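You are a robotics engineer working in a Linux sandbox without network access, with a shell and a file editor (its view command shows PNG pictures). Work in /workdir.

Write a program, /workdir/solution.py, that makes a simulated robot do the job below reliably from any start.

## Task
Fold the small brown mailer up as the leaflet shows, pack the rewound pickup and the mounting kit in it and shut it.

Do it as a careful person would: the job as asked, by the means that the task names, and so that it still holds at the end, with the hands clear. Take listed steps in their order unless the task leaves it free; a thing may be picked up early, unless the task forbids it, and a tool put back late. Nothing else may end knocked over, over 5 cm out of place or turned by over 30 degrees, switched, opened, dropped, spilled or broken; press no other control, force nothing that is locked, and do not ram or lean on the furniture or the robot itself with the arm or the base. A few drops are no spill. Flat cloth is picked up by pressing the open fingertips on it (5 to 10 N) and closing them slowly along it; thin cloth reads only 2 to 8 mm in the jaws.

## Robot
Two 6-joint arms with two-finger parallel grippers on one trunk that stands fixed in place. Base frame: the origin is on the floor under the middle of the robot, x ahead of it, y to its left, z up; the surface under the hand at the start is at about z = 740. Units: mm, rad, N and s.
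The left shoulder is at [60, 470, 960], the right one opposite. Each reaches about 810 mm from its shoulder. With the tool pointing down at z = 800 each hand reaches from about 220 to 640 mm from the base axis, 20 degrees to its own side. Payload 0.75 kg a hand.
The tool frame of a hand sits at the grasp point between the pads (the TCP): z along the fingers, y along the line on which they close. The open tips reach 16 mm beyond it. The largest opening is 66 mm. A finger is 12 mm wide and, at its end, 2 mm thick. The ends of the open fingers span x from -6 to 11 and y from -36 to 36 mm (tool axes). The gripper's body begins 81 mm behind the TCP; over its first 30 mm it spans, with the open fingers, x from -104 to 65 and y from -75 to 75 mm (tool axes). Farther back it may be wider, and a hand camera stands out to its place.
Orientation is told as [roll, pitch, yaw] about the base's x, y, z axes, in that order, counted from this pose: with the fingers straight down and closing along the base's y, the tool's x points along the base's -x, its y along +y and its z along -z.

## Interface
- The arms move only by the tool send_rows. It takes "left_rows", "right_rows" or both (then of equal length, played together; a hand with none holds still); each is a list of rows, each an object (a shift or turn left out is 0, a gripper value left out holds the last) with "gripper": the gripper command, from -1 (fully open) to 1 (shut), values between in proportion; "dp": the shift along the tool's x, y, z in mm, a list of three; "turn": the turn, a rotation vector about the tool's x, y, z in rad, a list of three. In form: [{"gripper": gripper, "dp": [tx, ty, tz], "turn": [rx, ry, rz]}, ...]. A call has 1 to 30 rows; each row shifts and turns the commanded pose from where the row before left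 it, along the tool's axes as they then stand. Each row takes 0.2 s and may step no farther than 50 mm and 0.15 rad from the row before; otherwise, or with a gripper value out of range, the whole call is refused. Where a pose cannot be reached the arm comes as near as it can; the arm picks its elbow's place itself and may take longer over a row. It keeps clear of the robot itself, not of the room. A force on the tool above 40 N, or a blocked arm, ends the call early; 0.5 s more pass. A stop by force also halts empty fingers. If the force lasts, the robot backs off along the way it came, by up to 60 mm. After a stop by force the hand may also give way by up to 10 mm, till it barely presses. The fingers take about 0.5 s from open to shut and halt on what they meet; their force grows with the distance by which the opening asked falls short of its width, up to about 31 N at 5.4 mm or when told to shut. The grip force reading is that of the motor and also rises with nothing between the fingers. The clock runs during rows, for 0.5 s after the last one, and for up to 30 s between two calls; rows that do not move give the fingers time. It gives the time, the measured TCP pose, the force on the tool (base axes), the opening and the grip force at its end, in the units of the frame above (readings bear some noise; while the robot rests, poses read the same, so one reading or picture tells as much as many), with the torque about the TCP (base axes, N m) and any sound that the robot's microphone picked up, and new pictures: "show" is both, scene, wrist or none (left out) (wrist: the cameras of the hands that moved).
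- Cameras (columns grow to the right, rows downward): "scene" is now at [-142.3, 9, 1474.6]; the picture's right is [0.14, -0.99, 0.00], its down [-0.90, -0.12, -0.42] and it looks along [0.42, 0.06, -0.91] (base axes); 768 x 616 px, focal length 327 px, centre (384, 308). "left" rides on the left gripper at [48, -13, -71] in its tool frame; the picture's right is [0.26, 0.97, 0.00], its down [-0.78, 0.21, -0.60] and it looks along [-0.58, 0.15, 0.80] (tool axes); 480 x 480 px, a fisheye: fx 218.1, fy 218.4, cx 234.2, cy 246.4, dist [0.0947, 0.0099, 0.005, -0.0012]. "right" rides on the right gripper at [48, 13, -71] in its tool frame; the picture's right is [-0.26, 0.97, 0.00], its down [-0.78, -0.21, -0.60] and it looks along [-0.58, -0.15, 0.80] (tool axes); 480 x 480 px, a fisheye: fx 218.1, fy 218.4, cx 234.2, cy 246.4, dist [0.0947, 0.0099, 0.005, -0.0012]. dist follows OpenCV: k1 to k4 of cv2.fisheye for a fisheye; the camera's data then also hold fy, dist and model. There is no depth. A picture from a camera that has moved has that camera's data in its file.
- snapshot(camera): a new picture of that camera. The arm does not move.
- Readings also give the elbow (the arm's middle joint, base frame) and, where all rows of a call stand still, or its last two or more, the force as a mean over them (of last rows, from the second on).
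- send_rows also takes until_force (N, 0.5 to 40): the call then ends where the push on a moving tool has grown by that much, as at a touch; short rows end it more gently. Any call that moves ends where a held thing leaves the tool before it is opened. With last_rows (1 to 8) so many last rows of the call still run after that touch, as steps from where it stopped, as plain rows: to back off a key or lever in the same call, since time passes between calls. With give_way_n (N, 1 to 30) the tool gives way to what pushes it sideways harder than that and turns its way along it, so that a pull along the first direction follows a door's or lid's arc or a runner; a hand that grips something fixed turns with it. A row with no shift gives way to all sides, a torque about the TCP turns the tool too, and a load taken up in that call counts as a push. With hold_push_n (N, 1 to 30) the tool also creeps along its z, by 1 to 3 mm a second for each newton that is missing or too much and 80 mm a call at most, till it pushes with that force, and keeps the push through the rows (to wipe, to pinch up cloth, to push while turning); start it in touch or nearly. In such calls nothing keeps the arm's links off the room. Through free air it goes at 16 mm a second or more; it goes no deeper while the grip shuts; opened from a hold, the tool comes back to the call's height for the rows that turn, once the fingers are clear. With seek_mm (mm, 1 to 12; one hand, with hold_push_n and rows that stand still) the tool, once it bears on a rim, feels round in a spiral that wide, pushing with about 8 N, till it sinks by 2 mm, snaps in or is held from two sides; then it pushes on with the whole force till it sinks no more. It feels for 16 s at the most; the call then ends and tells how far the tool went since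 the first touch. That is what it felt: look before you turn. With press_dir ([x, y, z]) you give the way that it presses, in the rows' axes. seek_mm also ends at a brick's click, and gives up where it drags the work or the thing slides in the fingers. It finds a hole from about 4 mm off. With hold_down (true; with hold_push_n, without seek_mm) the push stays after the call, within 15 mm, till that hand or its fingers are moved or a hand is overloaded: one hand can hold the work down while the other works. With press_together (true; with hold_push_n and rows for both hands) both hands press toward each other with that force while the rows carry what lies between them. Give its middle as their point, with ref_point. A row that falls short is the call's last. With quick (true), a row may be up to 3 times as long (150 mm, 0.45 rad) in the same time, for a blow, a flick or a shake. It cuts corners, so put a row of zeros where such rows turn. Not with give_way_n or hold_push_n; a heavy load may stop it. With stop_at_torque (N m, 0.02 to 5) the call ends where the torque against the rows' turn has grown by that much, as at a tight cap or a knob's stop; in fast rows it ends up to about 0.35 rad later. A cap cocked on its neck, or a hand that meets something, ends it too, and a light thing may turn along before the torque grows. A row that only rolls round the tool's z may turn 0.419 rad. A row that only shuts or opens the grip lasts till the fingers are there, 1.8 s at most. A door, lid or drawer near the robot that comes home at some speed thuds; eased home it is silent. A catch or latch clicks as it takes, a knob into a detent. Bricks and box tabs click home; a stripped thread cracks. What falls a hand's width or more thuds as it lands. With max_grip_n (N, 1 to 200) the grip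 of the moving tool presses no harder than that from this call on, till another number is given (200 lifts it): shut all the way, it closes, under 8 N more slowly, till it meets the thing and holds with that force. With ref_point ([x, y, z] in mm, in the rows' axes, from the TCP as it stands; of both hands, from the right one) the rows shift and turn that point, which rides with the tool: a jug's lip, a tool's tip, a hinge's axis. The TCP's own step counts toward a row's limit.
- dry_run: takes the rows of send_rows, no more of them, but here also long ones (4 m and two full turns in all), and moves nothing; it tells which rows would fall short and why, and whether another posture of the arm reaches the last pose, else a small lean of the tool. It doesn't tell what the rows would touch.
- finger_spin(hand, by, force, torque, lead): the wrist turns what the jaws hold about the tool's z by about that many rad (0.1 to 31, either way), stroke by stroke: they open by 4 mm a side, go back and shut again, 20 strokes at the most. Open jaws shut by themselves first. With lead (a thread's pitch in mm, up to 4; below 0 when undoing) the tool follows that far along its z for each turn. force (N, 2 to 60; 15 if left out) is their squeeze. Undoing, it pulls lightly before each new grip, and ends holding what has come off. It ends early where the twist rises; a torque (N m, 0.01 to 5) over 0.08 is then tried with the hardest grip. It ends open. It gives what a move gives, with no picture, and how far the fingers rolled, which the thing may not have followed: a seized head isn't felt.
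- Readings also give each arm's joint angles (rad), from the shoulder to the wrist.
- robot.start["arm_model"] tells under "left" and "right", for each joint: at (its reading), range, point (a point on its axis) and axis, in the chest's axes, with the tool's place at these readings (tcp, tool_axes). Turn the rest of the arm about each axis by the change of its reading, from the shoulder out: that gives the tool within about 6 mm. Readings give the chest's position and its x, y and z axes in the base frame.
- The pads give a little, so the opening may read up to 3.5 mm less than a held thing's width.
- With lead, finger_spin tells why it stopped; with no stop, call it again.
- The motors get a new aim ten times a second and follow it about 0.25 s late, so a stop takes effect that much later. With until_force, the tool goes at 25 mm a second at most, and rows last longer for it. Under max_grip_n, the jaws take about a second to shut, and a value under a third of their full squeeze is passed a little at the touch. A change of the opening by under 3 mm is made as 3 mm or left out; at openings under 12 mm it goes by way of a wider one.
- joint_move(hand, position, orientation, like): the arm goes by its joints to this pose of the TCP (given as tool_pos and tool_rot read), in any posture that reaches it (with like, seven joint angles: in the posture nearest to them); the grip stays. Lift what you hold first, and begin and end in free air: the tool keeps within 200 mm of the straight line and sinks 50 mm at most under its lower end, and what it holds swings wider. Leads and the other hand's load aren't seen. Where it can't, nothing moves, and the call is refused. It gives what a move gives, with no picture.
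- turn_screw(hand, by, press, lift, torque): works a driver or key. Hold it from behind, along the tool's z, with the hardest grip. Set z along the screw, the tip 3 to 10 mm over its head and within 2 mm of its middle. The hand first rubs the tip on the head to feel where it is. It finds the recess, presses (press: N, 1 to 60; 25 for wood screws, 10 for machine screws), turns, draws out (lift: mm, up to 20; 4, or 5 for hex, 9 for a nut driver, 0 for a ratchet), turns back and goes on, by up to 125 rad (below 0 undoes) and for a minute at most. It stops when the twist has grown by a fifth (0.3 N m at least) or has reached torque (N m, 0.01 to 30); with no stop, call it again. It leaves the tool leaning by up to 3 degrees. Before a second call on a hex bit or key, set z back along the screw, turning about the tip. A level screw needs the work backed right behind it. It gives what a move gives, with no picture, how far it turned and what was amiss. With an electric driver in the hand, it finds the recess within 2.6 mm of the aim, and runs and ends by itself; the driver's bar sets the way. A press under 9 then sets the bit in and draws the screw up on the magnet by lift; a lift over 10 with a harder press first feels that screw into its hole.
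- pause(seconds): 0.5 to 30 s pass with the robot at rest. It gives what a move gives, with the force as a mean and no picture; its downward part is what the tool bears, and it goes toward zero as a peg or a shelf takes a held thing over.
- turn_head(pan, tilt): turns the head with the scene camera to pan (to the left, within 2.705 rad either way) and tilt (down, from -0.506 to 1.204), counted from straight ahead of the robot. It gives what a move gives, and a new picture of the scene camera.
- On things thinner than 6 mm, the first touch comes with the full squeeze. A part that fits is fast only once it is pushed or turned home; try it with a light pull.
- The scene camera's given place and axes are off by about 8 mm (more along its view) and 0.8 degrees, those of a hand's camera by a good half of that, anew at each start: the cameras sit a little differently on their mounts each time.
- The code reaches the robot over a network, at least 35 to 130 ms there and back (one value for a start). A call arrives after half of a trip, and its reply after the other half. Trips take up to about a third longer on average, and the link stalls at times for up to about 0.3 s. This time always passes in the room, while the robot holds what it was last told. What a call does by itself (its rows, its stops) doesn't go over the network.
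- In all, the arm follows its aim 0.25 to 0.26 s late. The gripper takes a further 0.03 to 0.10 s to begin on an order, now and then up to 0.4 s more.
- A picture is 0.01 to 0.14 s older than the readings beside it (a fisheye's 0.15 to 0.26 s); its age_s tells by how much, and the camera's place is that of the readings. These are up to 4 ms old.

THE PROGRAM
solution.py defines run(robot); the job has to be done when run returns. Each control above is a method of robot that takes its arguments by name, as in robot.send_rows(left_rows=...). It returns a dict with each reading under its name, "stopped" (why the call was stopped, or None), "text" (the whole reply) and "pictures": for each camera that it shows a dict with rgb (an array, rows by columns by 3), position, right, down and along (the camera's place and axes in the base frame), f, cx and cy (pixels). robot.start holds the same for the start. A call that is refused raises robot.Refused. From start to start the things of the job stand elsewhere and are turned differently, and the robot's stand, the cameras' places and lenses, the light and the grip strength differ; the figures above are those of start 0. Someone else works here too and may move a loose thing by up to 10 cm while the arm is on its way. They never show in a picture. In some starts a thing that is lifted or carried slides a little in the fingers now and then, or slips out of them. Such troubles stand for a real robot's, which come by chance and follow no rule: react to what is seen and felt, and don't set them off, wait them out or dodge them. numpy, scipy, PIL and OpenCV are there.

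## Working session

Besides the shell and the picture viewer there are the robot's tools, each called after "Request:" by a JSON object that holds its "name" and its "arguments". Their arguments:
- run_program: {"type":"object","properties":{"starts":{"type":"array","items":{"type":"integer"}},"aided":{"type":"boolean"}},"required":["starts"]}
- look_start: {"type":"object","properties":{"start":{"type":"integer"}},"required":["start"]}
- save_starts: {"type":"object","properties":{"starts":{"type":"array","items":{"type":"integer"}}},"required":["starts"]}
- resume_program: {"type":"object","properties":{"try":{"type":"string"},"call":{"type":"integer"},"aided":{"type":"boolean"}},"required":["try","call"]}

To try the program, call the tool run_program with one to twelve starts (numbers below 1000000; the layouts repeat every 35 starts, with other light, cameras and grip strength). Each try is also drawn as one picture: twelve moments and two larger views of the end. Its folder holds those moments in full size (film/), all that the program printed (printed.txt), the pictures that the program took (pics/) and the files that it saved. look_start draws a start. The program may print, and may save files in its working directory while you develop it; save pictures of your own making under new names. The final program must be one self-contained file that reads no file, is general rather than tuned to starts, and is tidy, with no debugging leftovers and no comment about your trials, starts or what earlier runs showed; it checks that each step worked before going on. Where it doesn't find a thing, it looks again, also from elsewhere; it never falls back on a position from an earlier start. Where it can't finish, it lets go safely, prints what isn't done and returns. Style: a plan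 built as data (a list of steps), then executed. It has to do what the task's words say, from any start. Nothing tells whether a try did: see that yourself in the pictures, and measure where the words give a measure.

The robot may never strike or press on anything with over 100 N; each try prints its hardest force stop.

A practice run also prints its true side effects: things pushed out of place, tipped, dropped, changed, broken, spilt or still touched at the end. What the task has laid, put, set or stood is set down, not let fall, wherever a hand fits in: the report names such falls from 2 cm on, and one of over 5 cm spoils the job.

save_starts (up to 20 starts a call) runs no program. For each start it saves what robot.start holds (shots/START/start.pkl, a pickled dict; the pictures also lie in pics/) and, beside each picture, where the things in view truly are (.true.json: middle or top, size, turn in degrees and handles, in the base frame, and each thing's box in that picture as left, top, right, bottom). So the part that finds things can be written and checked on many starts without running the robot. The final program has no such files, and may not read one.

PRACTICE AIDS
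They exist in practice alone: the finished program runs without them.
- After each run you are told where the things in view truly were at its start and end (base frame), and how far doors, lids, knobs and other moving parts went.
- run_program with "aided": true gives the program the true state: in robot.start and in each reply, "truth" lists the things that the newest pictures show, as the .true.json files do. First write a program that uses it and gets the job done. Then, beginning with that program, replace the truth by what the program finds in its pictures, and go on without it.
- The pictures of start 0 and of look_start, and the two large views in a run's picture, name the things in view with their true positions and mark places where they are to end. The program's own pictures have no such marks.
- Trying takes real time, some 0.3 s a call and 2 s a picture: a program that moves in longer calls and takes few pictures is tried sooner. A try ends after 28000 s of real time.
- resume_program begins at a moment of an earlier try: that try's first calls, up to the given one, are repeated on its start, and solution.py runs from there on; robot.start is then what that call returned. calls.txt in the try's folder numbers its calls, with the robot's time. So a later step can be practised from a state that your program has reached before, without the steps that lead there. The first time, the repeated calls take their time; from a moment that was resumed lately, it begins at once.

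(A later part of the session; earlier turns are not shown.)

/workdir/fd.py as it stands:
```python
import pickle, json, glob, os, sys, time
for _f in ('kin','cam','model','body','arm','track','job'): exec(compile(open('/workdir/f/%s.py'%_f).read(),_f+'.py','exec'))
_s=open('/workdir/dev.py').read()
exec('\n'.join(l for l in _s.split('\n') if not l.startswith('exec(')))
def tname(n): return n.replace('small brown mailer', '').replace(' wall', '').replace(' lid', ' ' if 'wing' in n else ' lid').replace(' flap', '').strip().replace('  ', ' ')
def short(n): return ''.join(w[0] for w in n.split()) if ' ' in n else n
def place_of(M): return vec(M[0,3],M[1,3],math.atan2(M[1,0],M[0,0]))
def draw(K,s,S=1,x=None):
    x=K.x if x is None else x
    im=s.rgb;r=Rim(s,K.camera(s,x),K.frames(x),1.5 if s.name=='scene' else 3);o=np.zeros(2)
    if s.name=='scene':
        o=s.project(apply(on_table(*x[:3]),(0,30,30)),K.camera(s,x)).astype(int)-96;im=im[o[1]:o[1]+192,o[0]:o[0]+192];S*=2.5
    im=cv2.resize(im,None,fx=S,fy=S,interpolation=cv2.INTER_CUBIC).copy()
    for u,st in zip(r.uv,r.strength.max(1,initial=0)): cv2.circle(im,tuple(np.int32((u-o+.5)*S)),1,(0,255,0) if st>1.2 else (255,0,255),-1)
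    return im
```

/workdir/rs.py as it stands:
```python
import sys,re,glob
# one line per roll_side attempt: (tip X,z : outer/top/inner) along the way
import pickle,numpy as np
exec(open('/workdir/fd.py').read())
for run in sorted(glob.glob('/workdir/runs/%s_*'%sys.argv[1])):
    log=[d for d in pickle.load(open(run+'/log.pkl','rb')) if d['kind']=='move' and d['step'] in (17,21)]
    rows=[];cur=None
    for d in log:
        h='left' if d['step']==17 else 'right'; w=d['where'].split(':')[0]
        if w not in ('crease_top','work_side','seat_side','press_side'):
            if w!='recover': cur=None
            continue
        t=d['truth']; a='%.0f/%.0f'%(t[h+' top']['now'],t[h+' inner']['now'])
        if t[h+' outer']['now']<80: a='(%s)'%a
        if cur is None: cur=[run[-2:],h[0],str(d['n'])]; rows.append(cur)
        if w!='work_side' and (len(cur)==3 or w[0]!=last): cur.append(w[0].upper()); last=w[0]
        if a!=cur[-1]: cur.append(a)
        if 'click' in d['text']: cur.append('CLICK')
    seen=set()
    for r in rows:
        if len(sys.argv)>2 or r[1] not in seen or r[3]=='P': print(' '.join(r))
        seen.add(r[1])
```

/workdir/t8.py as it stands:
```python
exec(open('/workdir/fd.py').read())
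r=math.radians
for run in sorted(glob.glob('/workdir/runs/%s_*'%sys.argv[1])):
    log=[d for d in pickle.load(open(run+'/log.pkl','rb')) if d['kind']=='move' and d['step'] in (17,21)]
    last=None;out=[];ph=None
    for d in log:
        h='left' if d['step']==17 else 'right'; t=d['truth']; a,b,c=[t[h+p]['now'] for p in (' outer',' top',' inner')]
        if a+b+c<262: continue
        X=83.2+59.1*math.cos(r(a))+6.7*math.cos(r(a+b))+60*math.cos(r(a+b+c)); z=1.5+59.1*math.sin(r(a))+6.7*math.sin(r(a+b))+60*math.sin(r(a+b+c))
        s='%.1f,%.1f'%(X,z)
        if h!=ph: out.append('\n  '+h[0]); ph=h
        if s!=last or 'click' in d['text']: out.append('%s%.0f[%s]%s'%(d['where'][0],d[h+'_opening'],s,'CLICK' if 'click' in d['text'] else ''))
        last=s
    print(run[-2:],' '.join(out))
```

```bash
cd /workdir && python3 t8.py 066 | cut -c1-700; python3 rs.py 066
```

```text
41 
  l s15[70.3,3.2] s15[70.4,3.2] s9[77.0,2.9] s10[77.0,1.7]CLICK s14[75.8,1.9] 
  r s16[69.6,3.1] s14[70.5,3.1] s14[70.6,3.1] s16[77.0,2.8] s24[75.4,3.0] r24[75.2,3.0] v24[75.1,3.0] p0[73.9,3.0] p0[73.7,3.0] p0[73.7,2.9] p0[73.5,2.9] p0[73.4,3.0] r0[73.3,3.0] s0[73.2,3.0] s18[73.1,3.1] l18[72.8,3.1] h18[72.7,3.1] s18[72.6,3.1] r18[72.0,3.2] c0[71.5,3.2] c0[71.0,3.2] s17[76.9,2.8] s14[77.0,2.5] s11[77.0,1.8]CLICK s17[77.0,1.6] s24[75.7,1.7]
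42 
  l s16[75.1,3.0] s9[77.0,2.7] s9[77.0,2.2] s15[76.6,2.1] s15[75.7,2.1] s9[77.0,2.0] s15[75.8,1.9] p0[75.8,1.5]CLICK p0[75.8,1.3] 
  r s16[69.7,3.1] s8[77.0,2.9] s9[77.0,2.8] s15[75.5,3.0] s24[75.2,3.0] p0[73.8,3.0] p0[73.5,2.9] p0[73.3,3.0] r0[73.2,3.0] s0[73.1,3.1] s18[73.0,3.1] s18[72.8,3.1] l18[72.7,3.1] l18[72.6,3.1] h18[72.5,3.1] s18[72.4,3.1] r18[71.7,3.2] c0[71.3,3.2] s17[76.9,2.8] s14[76.9,2.3] s10[76.9,1.8]CLICK s24[75.8,1.8]
47 
  l s16[69.6,3.2] s9[77.0,2.8] s9[77.0,2.7] s15[75.7,2.4] s24[75.8,2.3] r24[76.1,2.3] v24[76.2,2.3] p0[75.8,2.2] p0[75.8,1.6]CLICK p0[75.8,1.3] p0[75.7,1.3] 
  r s16[69.8,3.1] s9[77.0,2.9] s9[77.0,2.8] s14[75.4,3.0] s24[75.2,3.0] p0[73.7,3.0] p0[73.4,2.9] p0[73.3,3.0] r0[73.2,3.0] s0[73.0,3.1] s18[72.9,3.1] s18[72.8,3.1] s18[72.7,3.1] l18[72.6,3.1] h18[72.4,3.1] s18[72.3,3.1] r18[72.6,3.1] s18[77.0,2.8] s15[76.9,2.6] s10[77.0,1.7]CLICK s16[77.0,1.6] s24[75.8,1.7]
48 
  l s15[69.2,3.2] s15[69.4,3.2] s16[69.5,3.2] s15[75.0,3.0] s9[77.0,2.9] s9[77.0,2.8] s15[75.5,3.0] s24[75.4,3.0] v24[75.3,3.0] p0[74.9,3.0] p0[74.8,3.0] p0[74.9,3.0] p0[74.8,3.0] s18[74.7,3.0] l18[74.8,3.0] s0[74.5,3.0] s0[74.4,3.0] s0[74.3,3.0] s0[74.2,3.0] r0[74.3,3.0] l0[73.2,3.1] h0[73.1,3.1] c0[73.0,3.1] c0[72.8,3.1] s16[75.3,3.0] s9[77.0,2.8] s10[76.9,1.8] s16[75.8,1.9] s9[77.1,1.9] s9[76.9,1.8] s15[75.7,2.0] p0[75.7,1.5]CLICK p0[75.7,1.3] p0[75.8,1.3] 
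  r s15[71.3,3.1] s13[72.5,3.1] s9[77.0,1.7]CLICK s15[75.8,1.8]
49 
  l s16[69.5,3.2] s9[77.0,2.8] s9[76.9,2.7] s15[75.5,3.0] s24[75.4,3.0] r24[75.3,3.0] p0[74.9,3.0] p0[74.8,3.0] s18[74.7,3.0] l18[74.8,3.0] s0[74.5,3.0] s0[74.4,3.0] s0[74.3,3.0] s0[74.2,3.0] r0[74.3,3.0] r0[73.3,3.1] l0[73.2,3.1] h0[73.1,3.1] c0[73.0,3.1] c0[72.8,3.1] w0[72.9,3.1] w0[72.8,3.1] w0[72.7,3.1] c0[72.6,3.1]
52 
  l s15[70.1,3.2] s14[71.6,3.2] s16[72.3,3.1] s16[72.8,3.1] s9[77.0,2.8] s9[76.9,2.8] s15[75.5,3.0] v24[75.4,3.0] p0[75.0,3.0] p0[75.1,3.0] p0[75.0,3.0] p0[74.9,3.0] p0[75.0,3.0] r0[74.9,3.0] s0[74.8,3.0] l18[75.0,3.0] s0[74.8,3.0] s0[74.7,3.0] s0[74.6,3.0] s0[74.5,3.0] s0[74.4,3.0] s0[74.3,3.0] s0[74.2,3.0] s0[74.1,3.0] l0[72.9,3.1] h0[72.8,3.1] c0[72.7,3.1] s16[71.1,3.2] s11[75.5,3.0] s11[75.7,3.0] s14[75.8,3.0] s14[75.7,3.0] s9[76.9,2.9] s9[77.0,2.7] s15[75.8,2.3] s24[75.7,2.2] r24[76.0,2.2] v24[76.1,2.2] p0[75.8,2.1] p0[75.8,1.5]CLICK p0[75.8,1.3] p0[75.8,1.2] p0[75.8,1.3] 
  r s15[69.8,3.1] s15[69.9,3.1] s14[71.3,3.1] s14[71.9,3.1] s17[72.3,3.1] s9[77.0,2.8] s15[75.5,3.0] s24[75.4,3.0] p0[74.0,3.0] p0[73.9,2.9] p0[73.8,2.9] p0[73.7,2.9] p0[73.6,3.0] r0[73.5,3.0] s0[73.2,3.1] s18[73.1,3.1] s18[73.0,3.1] s18[72.9,3.1] l18[72.8,3.1] h18[72.7,3.1] s18[72.6,3.1] r18[72.7,3.1] s17[76.9,2.9] s18[77.0,2.8] s11[77.0,2.1] s17[77.0,1.8] s10[77.0,1.8]CLICK s24[75.8,1.8]
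55 
  l s17[71.2,3.2] r17[71.1,3.2] s13[71.9,3.2] s14[72.2,3.1] s16[70.3,3.2] s16[72.7,3.1] s9[77.0,2.9] s9[76.9,2.8] s15[75.6,3.0] s24[75.5,3.0] p0[75.0,3.0] p0[75.1,3.0] p0[75.0,3.0] p0[74.9,3.0] l18[75.0,3.0] s0[74.8,3.0] s0[74.7,3.0] s0[74.6,3.0] l0[73.4,3.1] h0[73.3,3.1] w0[73.2,3.1] w0[73.1,3.1] c0[72.9,3.1]
56 
  l s15[69.6,3.2] s15[70.6,3.2] s15[75.5,3.0] s9[76.9,2.9] s9[77.0,1.8] s15[75.8,1.9] p0[75.8,1.5]CLICK p0[75.8,1.2] p0[75.7,1.1] p0[75.8,1.3] 
  r s15[74.4,3.0] r15[74.3,2.9] s16[74.4,2.9] s10[76.9,2.6] s10[76.9,2.4] s16[77.0,2.1] s24[75.7,2.0] r24[75.6,2.0] v24[75.5,2.0] p0[75.7,2.0] p0[75.7,1.6]CLICK p0[75.8,1.2] p0[75.8,1.1] p0[75.8,1.2]
58 
  l s9[76.8,4.1] s15[72.9,4.6]
59 
  l s14[71.4,3.2] s12[74.1,3.0] s15[71.7,3.2] s15[74.1,3.0] s9[77.0,2.9] s15[75.6,3.0] s24[75.5,3.0] r24[75.4,3.0] p0[75.0,3.0] p0[75.1,3.0] p0[75.0,3.0] p0[75.1,3.0] p0[74.9,3.0] r0[74.8,3.0] s16[70.7,3.2] s9[77.0,2.8] s10[77.0,1.7]CLICK s16[76.3,1.8] s24[75.8,1.8] 
  r s18[69.2,3.2] s15[69.6,3.1] s15[69.7,3.1] s17[75.4,2.9] s24[75.4,3.0] r24[75.1,3.0] p0[74.1,3.0] p0[73.9,2.9] p0[73.8,2.9] p0[73.7,2.9] p0[73.7,3.0] r0[73.6,3.0] s0[73.5,3.0] s18[73.3,3.0] s18[73.1,3.1] l18[73.0,3.1] h18[72.8,3.1] c0[71.8,3.1] c0[71.3,3.2] w0[71.2,3.1] w0[71.1,3.1] w0[71.0,3.1] r0[70.8,3.1] s0[70.7,3.2]
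60 
  l s15[69.4,3.2] r15[69.5,3.2] s15[70.1,3.2] s15[70.3,3.2] s15[70.4,3.2] s15[71.6,3.2] s9[76.9,3.0] s9[76.9,2.9] s15[75.5,3.0] s24[75.4,3.0] s16[72.1,3.2] s9[76.9,2.9] s9[77.0,2.0] s15[76.9,1.9] s15[75.8,2.0] s9[77.1,2.0] s9[77.0,2.0] s15[76.5,2.0] s24[75.7,2.0] p0[75.8,2.0] p0[75.8,1.6]CLICK p0[75.7,1.3] p0[75.8,1.2] p0[75.7,1.3] 
  r s16[71.8,3.1] s10[77.0,2.8] s10[77.0,2.5] s15[75.8,2.3] s24[75.7,2.2] r24[76.1,2.1] v24[76.4,2.1] p0[75.7,2.1] p0[75.7,1.5]CLICK p0[75.7,1.2] p0[75.8,1.2] p0[75.8,1.3]
79 
  l s14[71.5,3.2] s14[72.0,3.1] s16[73.1,3.1] s16[73.8,3.1] s9[77.0,2.4] s9[76.9,1.8]CLICK s15[75.8,1.9] 
  r s17[71.2,3.1] r17[71.1,3.1] s17[71.0,3.1] s8[77.0,2.9] s9[76.9,1.7]CLICK s16[76.5,1.7] s24[75.7,1.7]
41 l 363 C (1/37) (4/39) 3/39 13/45 23/73 52/54 58/51 93/39 97/38 (57/37) S (57/37) (70/44) (67/44) (62/42) 66/43 70/56 80/63 92/65 72/102 70/110 80/101 CLICK 80/100
41 r 458 C (-0/27) (4/30) 3/30 13/35 39/47 52/50 59/44 96/23 98/23 (58/28) S (58/28) (76/34) (75/34) (68/33) 70/33 81/42 82/56 98/62 88/76 85/82 84/82 79/90 78/91 78/92 (58/53)
41 r 544 P 70/107 71/106 70/106
42 l 336 C (1/35) (4/38) 3/37 12/44 24/68 27/73 30/70 87/28 92/26 (54/38) S (54/38) (67/44) (64/44) (59/41) 61/41 74/49 78/62 91/64 70/109 72/108 76/104 77/103 78/101 78/103 79/100
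42 l 370 P 79/100 82/98 CLICK 84/95
42 r 444 C (-1/28) (4/31) 4/31 14/38 42/48 52/50 63/40 98/29 (58/29) S (58/29) (75/34) (72/34) (67/33) 70/33 83/37 78/59 98/58 74/98 73/100 70/110 70/109
42 r 476 P 70/107 71/106 70/106
47 l 387 C (-0/31) (5/38) 4/36 8/39 25/59 36/62 38/64 89/24 90/19 (53/33) S (53/33) (67/39) (66/40) (60/37) 60/37 74/42 72/62 94/60 75/96 74/97 74/98 72/101 71/109 75/104
47 l 419 P 76/103 81/98 CLICK 84/95
47 r 493 C (-0/28) (3/30) 3/30 12/32 43/43 53/49 62/41 98/28 (58/28) S (58/28) (76/35) (76/36) (67/34) 71/34 83/41 87/53 98/56 74/98 73/100 70/110 70/109
47 r 525 P 70/107 70/106
48 l 469 C (3/33) (7/38) 7/37 10/40 26/62 36/65 38/63 89/28 92/19 (54/34) S (54/34) (69/41) (66/41) (61/38) 64/38 76/45 79/60 95/60 73/100 71/102 70/109 69/111 70/110 70/109
48 l 503 P 70/108 69/109 70/108
48 l 584 P 79/100 82/98 CLICK 84/95
48 r 658 C (-1/24) (3/26) 3/26 25/29 70/30 74/29 96/26 98/26 99/26 (58/26) S (58/26) (79/31) (76/31) (70/31) 74/30 83/38 94/46 98/57 72/103 71/105 80/100 CLICK 80/99
49 l 336 C (0/34) (4/37) 3/36 14/42 29/65 31/69 38/62 90/29 94/25 (55/36) S (55/36) (71/44) (67/43) (60/39) 64/39 75/47 78/61 93/62 75/96 74/97 74/98 73/100 70/110 71/109 70/109
49 l 368 P 70/108 69/109 70/108
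52 l 354 C (0/35) (4/38) 3/37 11/38 53/40 61/47 72/36 96/36 98/36 (58/36) S (58/36) (71/41) (68/42) (69/42) 65/60 82/64 97/61 74/97 72/102 71/104 70/106 71/109 69/109
52 l 386 P 70/109 69/109 70/108
52 l 493 P 78/102 82/98 CLICK 84/95 85/95
52 r 568 C (0/36) (4/40) 3/38 11/45 22/69 38/62 41/60 90/30 94/26 (55/36) S (55/36) (67/43) (68/43) (62/42) 62/41 69/52 74/65 92/64 73/100 73/101 71/103 71/104 70/105 70/110 71/110 70/109
52 r 602 P 70/107
55 l 375 C (0/35) (3/37) 3/37 14/47 22/70 39/62 46/55 92/33 98/31 (57/35) S (57/35) (69/42) (62/40) 64/39 76/48 79/62 92/62 71/104 70/105 69/106 71/103 70/106 70/110 71/109 70/109
55 l 409 P 70/109 69/109 70/108
56 l 363 C (-1/26) (3/28) 3/28 16/32 59/39 67/36 78/28 94/28 97/28 (57/27) S (57/27) (78/34) (74/34) (68/32) 70/32 85/36 90/48 96/57 76/95 72/101 71/103 70/109 70/110 79/102 79/100
56 l 395 P 79/100 82/97 CLICK 84/95 85/94
56 r 469 C (2/28) (6/31) 6/31 15/40 31/54 42/58 51/50 92/21 95/19 (56/30) S (56/30) (74/36) (73/37) (64/34) 63/32 76/37 86/49 98/62 96/65 96/66 95/67 94/68 (61/40)
56 r 611 P 79/100 81/98 CLICK 84/95 85/94 86/94
58 l 500 C (1/36) (3/38) 3/37 9/37 54/39 66/34 66/33 70/25 71/22 (41/30) S (41/30) (60/52) (59/51) (52/47) 56/49 66/58 66/75 63/92 60/110 58/112 57/112 58/113 57/114 58/122 58/121 55/120 (41/71)
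59 l 332 C (0/36) (3/36) 3/36 15/38 64/38 71/34 74/28 84/12 91/-2 (53/18) S (53/18) (79/34) (75/34) (69/32) 73/32 84/40 92/50 93/62 73/99 71/104 70/108 70/105 70/108 70/111 70/110 69/109
59 l 364 P 70/109 69/109 70/108
59 r 506 C (-0/30) (4/33) 4/33 14/43 35/56 45/55 57/46 94/25 98/22 (58/30) S (58/30) (75/37) (74/37) (67/36) 66/35 80/38 84/53 98/62 93/70 92/70 86/80 84/82 84/83 60/49
59 r 592 P 70/107 71/106 70/107
60 l 366 C (0/34) (4/39) 4/38 12/50 20/69 22/78 23/78 38/65 90/22 (52/40) S (52/40) (62/46) (60/46) (54/42) 57/42 69/50 75/63 86/67 73/100 72/100 72/102 71/104 69/111 70/110 69/109
60 l 400 P (50/64) (53/66) (53/67) (52/68) (52/64)
60 l 481 P 78/101 81/98 CLICK 84/95
60 r 555 C (0/35) (4/40) 3/38 12/44 25/66 38/62 41/60 91/29 94/21 (55/36) S (55/36) (69/43) (61/40) 63/40 77/49 74/65 95/67 75/96 75/97 71/104 71/109 74/106 76/103 77/102
60 r 587 P 78/101 82/98 CLICK 84/95 85/94
79 l 348 C (-1/24) (4/28) 4/28 3/26 16/25 67/25 84/25 95/25 98/25 (58/25) S (58/25) (77/30) (75/31) (74/31) (77/31) 72/44 81/62 98/61 74/99 70/104 70/105 70/107 74/106 80/101 CLICK 80/100
79 r 446 C (-0/23) (3/25) 3/25 15/29 48/40 58/42 70/33 98/25 (58/25) S (58/25) (80/31) (75/31) (69/29) 73/29 85/34 93/47 98/57 71/103 72/103 70/111 80/100 CLICK 81/99 81/98
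```

```bash
cd /workdir && sed 's/(17,21)/(16,20)/; s/==17/==16/' t8.py > t8o.py && python3 t8o.py 063 | cut -c1-500
```

```text
35 
  l w13[70.7,3.2] s9[76.9,1.7]CLICK s24[75.8,1.8] 
  r w12[75.8,1.8]CLICK w12[76.1,1.7] s24[75.7,1.7]
37 
  l w14[69.3,3.2] s9[77.0,1.7]CLICK s24[75.8,1.8] 
  r w12[75.6,2.9] r12[75.7,3.0] w12[75.5,2.9] s9[77.0,2.4] s24[75.7,2.4] s24[75.8,2.3] r24[76.2,2.3] v24[76.4,2.3] p0[75.7,2.2] p0[75.8,1.5]CLICK p0[75.7,1.3]
39 
  l w14[69.1,3.2] s9[77.0,1.7]CLICK s24[75.8,1.8] 
  r s9[76.9,2.2] s24[75.8,1.9] s24[75.8,1.8] r24[76.1,1.8]CLICK r24[76.2,1.8]
41 
  l w11[75.3,3.0] r10[75.7,3.0] w13[76.2,1.7]CLICK s24[75.8,1.6] 
  r w12[74.0,4.5] r12[73.7,4.5] w12[74.1,4.5] s9[76.9,4.0] w18[70.8,5.3] w12[73.3,4.7] s9[76.9,3.9] w17[70.2,5.5] w11[74.7,4.4] r11[74.8,4.3] w11[75.0,4.3] s9[76.9,3.9]
43 
  l w15[68.0,3.2] s9[77.0,1.8]CLICK s24[75.8,1.9] 
  r s10[74.6,2.9] w12[73.6,3.0] s9[76.9,2.1] s24[75.7,2.0] s24[75.8,1.9] r24[75.1,1.9] v24[74.9,1.9] p0[75.8,1.8]CLICK p0[75.7,1.4] p0[75.8,1.2] p0[75.7,1.2] p0[75.8,1.2]
45 
  l w13[77.0,1.7]CLICK r13[76.9,1.7] s24[75.9,1.7] 
  r w17[70.7,3.1] w10[75.2,2.9] r10[77.0,2.3] w13[75.8,2.0] s9[77.0,1.7]CLICK s24[75.8,1.8]
48 
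  l w10[75.6,3.0] w13[75.5,3.0] s9[76.9,2.6] s24[75.5,3.0] s24[75.4,3.0] w16[70.4,3.2] w10[75.5,3.0] s9[77.0,2.7] s24[75.4,3.0] w16[70.5,3.2] w12[76.5,2.8] s9[77.0,2.7] s24[75.4,3.0]
49 
  l w12[73.1,3.1] s9[77.0,1.7]CLICK s24[75.8,1.8] s24[75.9,1.8]
50 
  l w12[75.8,1.9]CLICK w12[77.0,1.7] s24[75.7,1.7] 
  r s9[77.0,1.6]CLICK s24[75.7,1.7]
51 
  l w13[72.7,3.1] s9[77.0,2.5] s24[75.7,2.6] p0[75.8,1.7]CLICK p0[75.8,1.3] p0[75.7,1.3]
54 
  l w14[70.0,3.2] s10[75.5,3.0] w12[75.6,3.0] s9[76.9,2.7] s24[75.5,3.0] s24[75.4,3.0] v24[75.3,3.0] w16[69.4,3.2] w12[73.7,3.1] r12[74.4,3.0] w12[74.5,3.0] s9[76.9,2.5] s24[75.8,2.6] p0[75.8,1.8] p0[75.7,1.6]CLICK p0[75.8,1.3] 
  r s10[75.2,2.9]
79 
  l w18[72.7,3.1] w12[74.9,3.0] s9[77.0,2.8] s24[75.5,3.0] p0[74.9,3.0] p0[74.8,3.0] s18[74.7,3.0] l18[74.8,3.0] r18[74.6,3.0] r18[73.9,3.0] r18[73.6,3.0] l18[73.5,3.1] h18[73.4,3.1] w37[73.3,3.1] w23[73.2,3.1] w12[74.0,3.0] s9[77.0,2.8] s24[75.3,3.0] p0[74.8,3.0] p0[74.7,3.0] p0[74.6,3.0] 
  r w15[70.9,5.4] w12[73.3,4.7] s9[76.9,4.0] w17[71.4,5.2] w13[74.1,4.6] s9[76.9,4.0] w18[69.8,5.5] w11[74.8,4.3] r11[75.1,4.3] w11[75.4,4.2] s9[76.9,3.9]
```

```bash
cd /workdir && for s in 41 42 49 59; do echo == $s; grep -E 'seat_side|press_side|crease_top:1[5-9]' runs/066_start$s/out.txt | head -42 | cut -c1-140; done | head -120
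```

```text
== 41
  370 crease_top:16 l at -64 5 65 err 0 0 -1 F -2 -4 14 op 0 | lbe=96 lfe=95 lt=58 | 386 9 -90 
  371 crease_top:16 l at -65 6 62 err -1 0 -3 F -2 1 25 op 0 | lbe=89 lfe=89 li=39 lo=88 lt=93 | 386 9 -90 
  372 crease_top:17 | lt=97 | 386 9 -90 
  373 crease_top:18 l at -127 2 78 err -2 2 -2 F 6 10 -9 op 0 | lfe=82 lo=49 lt=57 | 386 9 -90 
  374 seat_side:3 l at -129 1 83 err -1 1 -1 F -1 1 -8 op 40 | | 386 9 -90 
!! 382 seat_side:7 stopped in row 3 (left hand): the held thing left the tool; the commanded pose is now the measured one []
  382 seat_side:7 l at -76 6 20 err 2 -0 -1 F -8 -3 -1 op 15 | li=102 lt=72 | 385 9 -89 1
  384 seat_side:7 l at -76 6 20 err 3 0 -0 F 10 7 -10 op 15 | | 386 9 -89 1
  385 seat_side:8 l at -79 6 18 err -0 -1 -1 F 14 7 -3 op 9 | li=110 lo=90 | 385 10 -89 
!! 386 seat_side:10  ['heard: click']
  386 seat_side:10 l at -79 8 14 err 0 2 5 F -13 -9 12 op 10 | li=101 lt=80 | 385 9 -89 
  387 seat_side:11 l at -78 6 10 err 1 -0 -0 F 2 1 1 op 14 | front=88 | 386 9 -89 
  388 seat_side:14 l at -79 6 80 err -1 0 -0 F -1 -1 -8 op 24 | | 386 9 -89 
  465 crease_top:16 r at 65 -1 65 err -0 -0 -1 F -1 5 12 op 0 | ri=44 rt=59 | 387 14 -87 
  466 crease_top:16 r at 66 -1 61 err 1 0 -4 F -1 1 24 op 0 | ri=23 ro=88 rt=96 | 387 14 -87 
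  467 crease_top:17 | rt=98 | 387 14 -87 
  468 crease_top:18 r at 125 -3 80 err -1 0 -0 F -7 13 -8 op 0 | rbe=88 ri=28 ro=49 rt=58 | 387 13 -88 
  469 seat_side:3 r at 129 -5 83 err -0 -1 -1 F 2 -1 -8 op 40 | | 387 13 -88 
  477 seat_side:7 r at 74 5 31 err -4 6 11 F 4 0 -4 op 20 | ri=76 rt=88 | 389 12 -87 3
  478 seat_side:8 r at 74 5 32 err -5 7 12 F 2 -2 11 op 19 | ri=82 rt=85 | 389 12 -86 3
  479 seat_side:10 r at 75 5 31 err -6 10 21 F 13 -8 18 op 20 | | 390 13 -85 3
  480 seat_side:11 r at 75 5 30 err -5 10 20 F 12 -5 13 op 19 | | 390 13 -85 3
  481 seat_side:7 r at 76 5 31 err -2 7 10 F -4 8 -4 op 19 | ri=90 rt=79 | 389 12 -86 3
  482 seat_side:8 r at 76 5 31 err -4 7 12 F 7 -3 11 op 17 | | 389 12 -86 3
  483 seat_side:10 r at 76 5 30 err -5 10 21 F 14 -7 20 op 17 | | 390 13 -85 3
  484 seat_side:11 r at 76 5 30 err -4 10 20 F 12 -4 11 op 17 | | 390 13 -85 3
  485 seat_side:14 r at 79 10 79 err 2 2 -1 F 2 -2 -8 op 24 | lt=83 ri=53 ro=50 rt=58 | 384 10 -90 1
  519 crease_top:16 r at 64 2 64 err -0 0 -0 F 3 -1 14 op 0 | ri=64 rt=55 | 383 11 -89 
  520 crease_top:16 r at 64 2 63 err -0 -0 -1 F 2 5 26 op 0 | ri=77 ro=57 rt=43 | 383 11 -89 
  521 crease_top:17 | rbe=95 rfe=94 | 383 11 -89 
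  522 crease_top:18 r at 126 -0 80 err 1 0 -0 F -8 12 -8 op 0 | rbe=88 rfe=85 ri=53 ro=48 rt=54 | 383 11 -89 
  523 seat_side:3 r at 130 -1 83 err 1 -1 -0 F 3 -2 -8 op 40 | | 383 11 -89 
  531 seat_side:7 r at 76 6 29 err -4 5 8 F -1 4 -6 op 17 | ri=93 rt=77 | 385 10 -88 3
  532 seat_side:8 r at 76 6 29 err -5 5 10 F -6 4 9 op 17 | | 385 10 -88 4
  533 seat_side:10 r at 75 6 28 err -6 7 19 F 14 -8 17 op 17 | | 386 10 -87 3
  534 seat_side:11 r at 76 6 28 err -5 7 17 F 13 -6 10 op 17 | | 386 11 -87 3
  535 seat_side:7 r at 77 6 29 err -2 5 8 F -6 8 -6 op 16 | ri=100 rt=73 | 386 10 -88 3
  536 seat_side:8 r at 76 6 29 err -4 6 10 F -10 7 10 op 14 | | 386 10 -88 3
  537 seat_side:10 r at 77 6 27 err -5 8 18 F 10 -4 17 op 14 | | 386 11 -87 3
  538 seat_side:11 r at 82 3 19 err -1 5 8 F 2 2 4 op 16 | ri=109 | 387 13 -87 2
  539 seat_side:14 r at 84 3 79 err 3 1 -1 F 3 -2 -9 op 24 | rt=70 | 385 13 -88 1
  544 press_side:3 r at 78 0 86 err 1 0 1 F 14 -10 3 op 0 | | 384 12 -88 
== 42
  343 crease_top:16 l at -61 4 66 err 1 0 -0 F -2 0 15 op 0 | lfe=92 li=70 lt=30 | 386 7 -89 
  344 crease_top:16 l at -62 4 61 err -1 0 -5 F -5 -4 25 op 0 | lbe=89 lfe=89 li=28 lo=86 lt=87 | 386 7 -89 
  345 crease_top:17 | li=26 lt=92 | 386 7 -89 
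  346 crease_top:18 l at -125 1 79 err -0 1 -1 F 6 10 -8 op 0 | lfe=82 li=38 lo=48 lt=54 | 386 7 -89 
  347 seat_side:3 l at -127 1 83 err 1 2 -0 F -2 0 -7 op 40 | | 386 7 -89 
!! 355 seat_side:7 stopped in row 3 (left hand): the held thing left the tool; the commanded pose is now the measured one []
  355 seat_side:7 l at -78 6 22 err 2 2 1 F 0 0 1 op 16 | lfe=90 li=109 lo=90 lt=70 | 386 5 -89 
  357 seat_side:7 l at -79 5 22 err 1 0 1 F 5 2 -7 op 16 | | 386 5 -89 
  358 seat_side:8 l at -79 5 22 err 2 0 2 F 9 4 1 op 9 | | 386 5 -89 
  359 seat_side:10 l at -79 5 21 err 3 2 12 F -16 -13 19 op 9 | li=104 lt=76 | 387 5 -90 
  360 seat_side:11 l at -82 2 9 err -1 -0 -1 F -2 -1 0 op 15 | | 387 5 -90 
  361 seat_side:7 l at -79 3 21 err 1 0 0 F 5 3 -7 op 15 | li=101 | 387 5 -90 
  362 seat_side:8 l at -79 3 21 err 2 0 2 F 6 3 -1 op 9 | | 387 5 -90 
  363 seat_side:10 l at -79 4 21 err 2 1 12 F -14 -12 21 op 9 | | 387 5 -90 
  364 seat_side:11 l at -80 3 10 err 1 0 -1 F -7 -3 1 op 15 | lt=79 | 387 5 -90 
  365 seat_side:14 l at -80 3 80 err 1 0 -0 F 0 -1 -7 op 24 | | 387 5 -90 
  370 press_side:3 l at -77 -0 85 err 1 1 -0 F -10 -7 3 op 0 | | 387 5 -90 
!! 371 press_side:4  ['heard: click']
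  371 press_side:4 l at -76 -2 62 err 2 -1 3 F 1 -0 12 op 0 | li=98 lt=82 | 387 5 -90 
  372 press_side:5 l at -76 -2 62 err -0 0 -0 F -6 -3 14 op 0 | front=88 | 387 5 -90 
  374 press_side:7 l at -76 -1 85 err 1 0 0 F 2 0 -9 op 0 | li=95 lt=84 | 387 5 -90 
  451 crease_top:16 r at 63 -1 64 err -1 -0 -1 F -1 2 12 op 0 | ri=40 rt=63 | 390 8 -88 
  452 crease_top:16 r at 63 -1 60 err 0 0 -4 F 3 2 25 op 0 | ri=29 rt=98 | 390 8 -88 
  454 crease_top:18 r at 125 -5 81 err -1 -0 1 F -7 11 -7 op 0 | rbe=87 ro=50 rt=58 | 390 8 -88 
  455 seat_side:3 r at 129 -6 84 err -1 -1 0 F 3 -2 -8 op 40 | | 390 8 -88 
  463 seat_side:7 r at 77 -2 18 err -3 -4 -2 F -4 3 -11 op 16 | ri=98 rt=74 | 390 7 -88 1
  464 seat_side:8 r at 77 -3 18 err -4 -4 -1 F -18 8 -9 op 16 | | 390 7 -88 1
  465 seat_side:10 r at 76 -1 16 err -5 -2 6 F 7 -9 10 op 17 | | 390 8 -88 
  466 seat_side:11 r at 76 0 15 err -4 -1 5 F 4 -4 3 op 16 | | 390 8 -88 
  467 seat_side:7 r at 77 0 17 err -2 -3 -3 F 0 -1 -12 op 16 | | 390 6 -89 1
  468 seat_side:8 r at 80 -0 18 err -0 -2 -1 F -16 8 -9 op 8 | ri=110 rt=70 | 390 6 -88 
  469 seat_side:10 r at 80 1 17 err -2 1 7 F 8 -8 13 op 9 | rbe=90 | 391 8 -88 
  470 seat_side:11 r at 80 1 12 err -0 1 1 F 3 -1 1 op 15 | | 391 8 -88 
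  471 seat_side:14 r at 80 1 80 err -0 0 0 F 2 -2 -8 op 24 | | 391 7 -88 
  476 press_side:3 r at 79 -2 84 err 1 -1 -1 F 13 -8 3 op 0 | ri=107 | 391 7 -88 
  477 press_side:4 r at 78 -2 65 err -0 -1 6 F 5 -6 12 op 0 | | 391 7 -88 
  478 press_side:5 r at 78 -2 65 err 0 0 -0 F -9 7 16 op 0 | | 391 7 -88 
  480 press_side:7 r at 79 -1 85 err 0 -1 0 F 2 -1 -8 op 0 | | 391 7 -88 
  514 crease_top:16 r at 65 3 64 err -0 0 -0 F 3 -2 15 op 0 | ri=72 rt=48 | 390 7 -88 
  515 crease_top:16 r at 65 3 63 err 0 -0 -1 F 5 -0 28 op 0 | ri=80 rt=40 | 390 7 -88 
  516 crease_top:17 | rfe=99 ro=56 | 390 8 -88 
  517 crease_top:18 r at 126 -1 79 err -0 -1 -1 F -6 11 -8 op 0 | rfe=86 ri=64 ro=46 rt=48 | 390 7 -88 
== 49
  343 crease_top:16 l at -62 2 66 err 1 0 -0 F 1 5 13 op 0 | li=62 lt=38 | 383 10 -88 
  344 crease_top:16 l at -62 2 60 err -0 -0 -5 F 1 5 22 op 0 | lbe=89 lfe=89 li=29 lo=86 lt=90 | 383 10 -88 
  345 crease_top:17 | li=25 lt=94 | 383 10 -88 
  346 crease_top:18 l at -125 0 80 err 1 0 0 F 7 11 -7 op 0 | lfe=85 li=36 lo=49 lt=55 | 383 10 -88 
  347 seat_side:3 l at -128 -0 83 err 1 -0 -0 F -2 -1 -8 op 40 | | 383 10 -88 
  355 seat_side:7 l at -76 4 19 err 3 -2 -2 F 0 1 -12 op 17 | li=96 lt=75 | 382 10 -87 
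  356 seat_side:8 l at -76 4 19 err 4 -2 -1 F 18 7 -9 op 17 | | 382 10 -87 
  357 seat_side:10 l at -76 5 15 err 4 -1 5 F -11 -8 12 op 17 | | 382 10 -87 
  358 seat_side:11 l at -76 5 14 err 3 -1 4 F 0 -3 5 op 17 | | 382 10 -87 
  359 seat_side:7 l at -77 6 17 err 2 -2 -3 F 12 6 -12 op 16 | li=100 | 382 10 -86 
  360 seat_side:8 l at -80 5 18 err 0 -1 -1 F 12 5 -6 op 9 | li=110 lt=70 | 382 10 -87 
  361 seat_side:10 l at -80 5 18 err 0 1 9 F -19 -13 18 op 9 | | 383 10 -88 
  362 seat_side:11 l at -79 5 11 err 0 -0 0 F -11 -5 0 op 15 | | 383 10 -88 
  363 seat_side:14 l at -79 5 80 err 0 0 -0 F -3 -1 -8 op 24 | | 383 10 -88 
  368 press_side:3 l at -77 -2 85 err 1 -1 -0 F -12 -7 3 op 0 | | 383 10 -88 
  369 press_side:4 l at -77 -1 64 err 1 -0 5 F 0 -1 13 op 0 | lfe=90 | 383 10 -88 
  370 press_side:5 l at -77 -1 64 err -0 -0 -0 F -4 -3 17 op 0 | | 383 10 -88 
  372 press_side:7 l at -77 -1 85 err 1 -0 -0 F -3 -2 -9 op 0 | | 383 10 -88 
  424 crease_top:16 l at -82 -1 62 err 0 0 -0 F -8 -8 18 op 0 | | 392 12 -91 
  425 crease_top:16 l at -82 -0 61 err -1 1 -1 F -10 -1 30 op 0 | | 392 12 -91 
  427 crease_top:18 l at -134 -14 79 err 1 -0 -1 F 5 10 -9 op 0 | lbe=87 lfe=85 li=63 lo=52 lt=54 | 392 12 -91 
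  428 seat_side:3 l at -138 -14 83 err 1 -1 -1 F -2 -1 -8 op 40 | | 392 12 -91 
  486 crease_top:16 l at -80 0 63 err -0 0 -0 F -6 -9 19 op 0 | | 395 12 -95 
  487 crease_top:16 l at -80 0 62 err 0 -0 -0 F -9 -10 31 op 0 | | 395 12 -95 
  488 crease_top:17 | lt=62 | 395 11 -95 
  489 crease_top:18 l at -133 -13 78 err -0 -0 -2 F 4 11 -7 op 0 | lbe=87 lfe=85 lo=53 lt=55 | 395 11 -95 
  490 seat_side:3 l at -136 -14 82 err 1 -0 -2 F -1 -2 -8 op 40 | | 395 11 -95 
== 59
  339 crease_top:16 l at -72 -1 64 err 0 0 -0 F -6 -2 20 op 0 | li=28 lt=74 | 387 2 -95 
  340 crease_top:16 l at -72 -1 63 err 0 0 -1 F -10 -2 32 op 0 | lbe=127 li=12 lt=84 | 387 2 -95 
  341 crease_top:17 | li=-2 lt=91 | 387 2 -95 
  342 crease_top:18 l at -125 -4 78 err 3 0 -2 F 6 12 -9 op 0 | back=84 lbe=87 lfe=86 li=18 lo=53 lt=53 | 384 3 -93 
  343 seat_side:3 l at -130 -4 81 err 2 0 -2 F -1 -0 -8 op 40 | | 384 3 -93 
```

```bash
cd /workdir && ls runs | tail -30; for r in runs/064_* runs/065_*; do echo == $r; grep -E 'seat_side|press_side' $r/out.txt | head -22 | cut -c1-140; done
```

```text
059_start67
060_start36
061_start36
062_start36
063_start35
063_start37
063_start39
063_start41
063_start43
063_start45
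063_start48
063_start49
063_start50
063_start51
063_start54
063_start79
064_start36
065_start36
066_start41
066_start42
066_start47
066_start48
066_start49
066_start52
066_start55
066_start56
066_start58
066_start59
066_start60
066_start79
== runs/064_start36
  382 seat_side:3 l at -137 2 82 err 2 -0 -1 F -2 -2 -8 op 40 | lo=56 | 391 1 -89 
  435 seat_side:3 l at -128 -1 84 err 1 1 0 F -7 -10 3 op 40 | | 389 21 -91 
!! 443 seat_side:7 stopped in row 2 (left hand): the held thing left the tool; the commanded pose is now the measured one []
  443 seat_side:7 l at -80 5 20 err 1 0 3 F -4 -3 -1 op 14 | li=110 lt=68 | 388 19 -91 
  447 seat_side:7 l at -79 4 18 err 0 -1 1 F 7 4 2 op 14 | | 388 21 -91 
  448 seat_side:8 l at -79 4 18 err 1 -1 1 F 7 3 -0 op 8 | li=114 lo=90 | 388 21 -91 
  449 seat_side:10 l at -79 5 13 err 2 -0 5 F 2 -2 29 op 8 | | 388 21 -91 
  450 seat_side:11 l at -79 3 17 err 1 -2 -0 F -2 -2 -8 op 21 | li=110 lt=63 | 388 21 -91 
  451 seat_side:7 l at -78 4 19 err 1 -1 2 F -9 -9 2 op 14 | | 388 21 -91 
  452 seat_side:8 l at -80 4 19 err 1 -0 2 F 3 1 2 op 8 | li=115 | 389 21 -91 
  453 seat_side:10 l at -79 5 10 err 2 1 2 F 6 2 22 op 8 | lt=66 | 389 21 -91 
  454 seat_side:11 l at -81 3 17 err -1 -1 -0 F -2 -1 -9 op 20 | li=112 | 389 21 -91 
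  455 seat_side:7 l at -79 3 19 err 0 -1 1 F -11 -7 4 op 14 | | 389 21 -91 
  456 seat_side:8 l at -79 3 19 err 2 -1 1 F 11 5 1 op 9 | li=115 | 389 21 -91 
  457 seat_side:10 l at -80 1 6 err 2 -3 -2 F 12 4 21 op 9 | | 389 21 -91 
  458 seat_side:11 l at -81 3 18 err -1 -0 0 F -2 -2 -10 op 20 | li=112 lt=64 | 389 21 -91 
  459 seat_side:14 l at -82 4 80 err -1 0 0 F 7 6 -7 op 24 | lbe=85 lfe=85 li=68 lo=54 lt=38 | 389 21 -91 
  493 seat_side:3 l at -129 -2 84 err -0 0 1 F -5 -9 4 op 40 | | 389 20 -91 
  501 seat_side:7 l at -81 2 15 err 0 -0 -2 F 12 9 -7 op 12 | li=115 lt=64 | 389 19 -91 
  502 seat_side:8 l at -79 2 16 err 2 -2 -1 F 16 10 -3 op 8 | | 388 20 -91 
  503 seat_side:10 l at -80 3 12 err 2 -2 4 F -7 -8 28 op 8 | | 388 20 -91 
!! 504 seat_side:11 stopped in row 2 (left hand): the force on the tool passed its limit at 42 N (the readings are from after the stop); the
== runs/065_start36
  382 seat_side:3 l at -130 -5 82 err 1 -1 -2 F -2 -2 -8 op 40 | | 394 9 -92 
!! 390 seat_side:7 stopped in row 3 (left hand): the held thing left the tool; the commanded pose is now the measured one []
  390 seat_side:7 l at -77 -0 18 err 3 -3 -2 F -4 -2 -0 op 15 | li=102 lt=72 | 392 10 -91 1
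  392 seat_side:7 l at -77 0 19 err 3 -3 -1 F -1 -5 -10 op 15 | | 392 10 -91 1
  393 seat_side:8 l at -79 1 19 err 2 -1 0 F 6 2 0 op 10 | li=109 lt=69 | 393 10 -91 1
!! 394 seat_side:10  ['heard: click']
  394 seat_side:10 l at -80 3 14 err 2 1 4 F -13 -12 10 op 10 | li=101 lo=90 lt=80 | 394 10 -92 
  395 seat_side:11 l at -80 1 10 err 1 -1 -0 F -2 -1 -0 op 16 | front=88 | 394 10 -92 
  396 seat_side:14 l at -81 3 79 err -1 2 -1 F -2 -2 -8 op 24 | | 394 10 -92 
```

```bash
cd /workdir && ./sh_ 066_start41 469 485; echo; ./sh_ 066_start41 523 539; echo;  ./sh_ 066_start42 455 471; grep -n "seat_side\|work_side" runs/066_start42/out.txt | sed -n 58,90p | cut -c1-130
```

```text
  469 seat_side:3 r at 129 -5 83 err -0 -1 -1 F 2 -1 -8 op 40 | | 387 13 -88 
  470 ws r at 109 -3 52 err -0 0 1 F 9 -11 6 op 40 | ri=34 rt=76 | 387 13 -88 
  471 ws r at 92 -2 54 err 0 0 -0 F 1 2 -8 op 40 | ro=60 | 387 13 -88 
  472 ws r at 80 -1 57 err 1 0 -1 F 3 -1 -8 op 37 | ro=76 rt=68 | 387 13 -88 
  473 ws r at 73 -1 56 err 1 -0 1 F 13 -12 4 op 37 | ro=84 | 387 13 -88 
  474 ws r at 72 -1 47 err 1 -1 2 F 13 -10 3 op 35 | ri=42 rt=81 | 387 13 -88 
  475 ws r at 71 2 38 err -0 1 5 F 16 -10 7 op 35 | ri=56 ro=87 | 387 13 -88 
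  476 ws r at 79 3 23 err 5 9 9 F 19 -8 10 op 36 | ri=62 rt=98 | 390 16 -85 
  477 seat_side:7 r at 74 5 31 err -4 6 11 F 4 0 -4 op 20 | ri=76 rt=88 | 389 12 -87 3
  478 seat_side:8 r at 74 5 32 err -5 7 12 F 2 -2 11 op 19 | ri=82 rt=85 | 389 12 -86 3
  479 seat_side:10 r at 75 5 31 err -6 10 21 F 13 -8 18 op 20 | | 390 13 -85 3
  480 seat_side:11 r at 75 5 30 err -5 10 20 F 12 -5 13 op 19 | | 390 13 -85 3
  481 seat_side:7 r at 76 5 31 err -2 7 10 F -4 8 -4 op 19 | ri=90 rt=79 | 389 12 -86 3
  482 seat_side:8 r at 76 5 31 err -4 7 12 F 7 -3 11 op 17 | | 389 12 -86 3
  483 seat_side:10 r at 76 5 30 err -5 10 21 F 14 -7 20 op 17 | | 390 13 -85 3
  484 seat_side:11 r at 76 5 30 err -4 10 20 F 12 -4 11 op 17 | | 390 13 -85 3
  485 seat_side:14 r at 79 10 79 err 2 2 -1 F 2 -2 -8 op 24 | lt=83 ri=53 ro=50 rt=58 | 384 10 -90 1

  523 seat_side:3 r at 130 -1 83 err 1 -1 -0 F 3 -2 -8 op 40 | | 383 11 -89 
  524 ws r at 109 -0 51 err 0 -0 1 F 9 -9 6 op 40 | rt=61 | 383 11 -89 
  525 ws r at 94 -0 54 err 2 -1 -1 F 5 -3 -5 op 40 | ro=56 | 383 11 -89 
  526 ws r at 81 2 57 err 2 0 -1 F 0 1 -8 op 37 | rfe=88 ro=74 rt=58 | 383 11 -89 
  527 ws r at 75 2 55 err 2 -0 0 F 13 -10 3 op 37 | ro=81 | 383 11 -89 
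  528 ws r at 72 3 47 err 1 0 1 F 14 -11 4 op 34 | ri=59 rt=68 | 383 11 -89 
  529 ws r at 72 4 36 err -0 0 3 F 16 -10 6 op 34 | ri=74 ro=86 | 383 11 -89 
  530 ws r at 81 4 20 err 5 8 6 F 20 -8 9 op 34 | ri=80 ro=89 rt=86 | 387 15 -86 
  531 seat_side:7 r at 76 6 29 err -4 5 8 F -1 4 -6 op 17 | ri=93 rt=77 | 385 10 -88 3
  532 seat_side:8 r at 76 6 29 err -5 5 10 F -6 4 9 op 17 | | 385 10 -88 4
  533 seat_side:10 r at 75 6 28 err -6 7 19 F 14 -8 17 op 17 | | 386 10 -87 3
  534 seat_side:11 r at 76 6 28 err -5 7 17 F 13 -6 10 op 17 | | 386 11 -87 3
  535 seat_side:7 r at 77 6 29 err -2 5 8 F -6 8 -6 op 16 | ri=100 rt=73 | 386 10 -88 3
  536 seat_side:8 r at 76 6 29 err -4 6 10 F -10 7 10 op 14 | | 386 10 -88 3
  537 seat_side:10 r at 77 6 27 err -5 8 18 F 10 -4 17 op 14 | | 386 11 -87 3
  538 seat_side:11 r at 82 3 19 err -1 5 8 F 2 2 4 op 16 | ri=109 | 387 13 -87 2
  539 seat_side:14 r at 84 3 79 err 3 1 -1 F 3 -2 -9 op 24 | rt=70 | 385 13 -88 1

  455 seat_side:3 r at 129 -6 84 err -1 -1 0 F 3 -2 -8 op 40 | | 390 8 -88 
  456 ws r at 109 -5 52 err -0 -1 1 F 9 -10 6 op 40 | ri=34 rt=75 | 390 8 -88 
  457 ws r at 92 -4 56 err -0 -0 1 F -0 3 -6 op 40 | ro=62 rt=72 | 390 8 -88 
  458 ws r at 80 -3 58 err 1 -1 -0 F 3 -2 -8 op 37 | ro=76 rt=67 | 390 8 -88 
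  459 ws r at 72 -2 55 err -0 -1 1 F 11 -11 3 op 37 | ro=84 rt=70 | 390 8 -88 
  460 ws r at 71 -1 47 err -1 -1 1 F 11 -10 4 op 37 | ri=37 rt=83 | 390 8 -88 
  461 ws r at 70 2 38 err -2 1 5 F 15 -10 6 op 38 | ri=59 rt=78 | 390 8 -88 
  462 ws r at 72 -2 16 err -2 -0 2 F 13 -8 5 op 37 | ro=89 rt=98 | 392 10 -87 
  463 seat_side:7 r at 77 -2 18 err -3 -4 -2 F -4 3 -11 op 16 | ri=98 rt=74 | 390 7 -88 1
  464 seat_side:8 r at 77 -3 18 err -4 -4 -1 F -18 8 -9 op 16 | | 390 7 -88 1
  465 seat_side:10 r at 76 -1 16 err -5 -2 6 F 7 -9 10 op 17 | | 390 8 -88 
  466 seat_side:11 r at 76 0 15 err -4 -1 5 F 4 -4 3 op 16 | | 390 8 -88 
  467 seat_side:7 r at 77 0 17 err -2 -3 -3 F 0 -1 -12 op 16 | | 390 6 -89 1
  468 seat_side:8 r at 80 -0 18 err -0 -2 -1 F -16 8 -9 op 8 | ri=110 rt=70 | 390 6 -88 
  469 seat_side:10 r at 80 1 17 err -2 1 7 F 8 -8 13 op 9 | rbe=90 | 391 8 -88 
  470 seat_side:11 r at 80 1 12 err -0 1 1 F 3 -1 1 op 15 | | 391 8 -88 
  471 seat_side:14 r at 80 1 80 err -0 0 0 F 2 -2 -8 op 24 | | 391 7 -88 
408:  529 seat_side:11 r at 82 2 18 err -2 6 8 F 5 1 5 op 16 | | 394 11 -85 2
409:  530 seat_side:14 r at 82 5 79 err 1 2 -1 F 3 -0 -9 op 24 | | 390 8 -87 1
```

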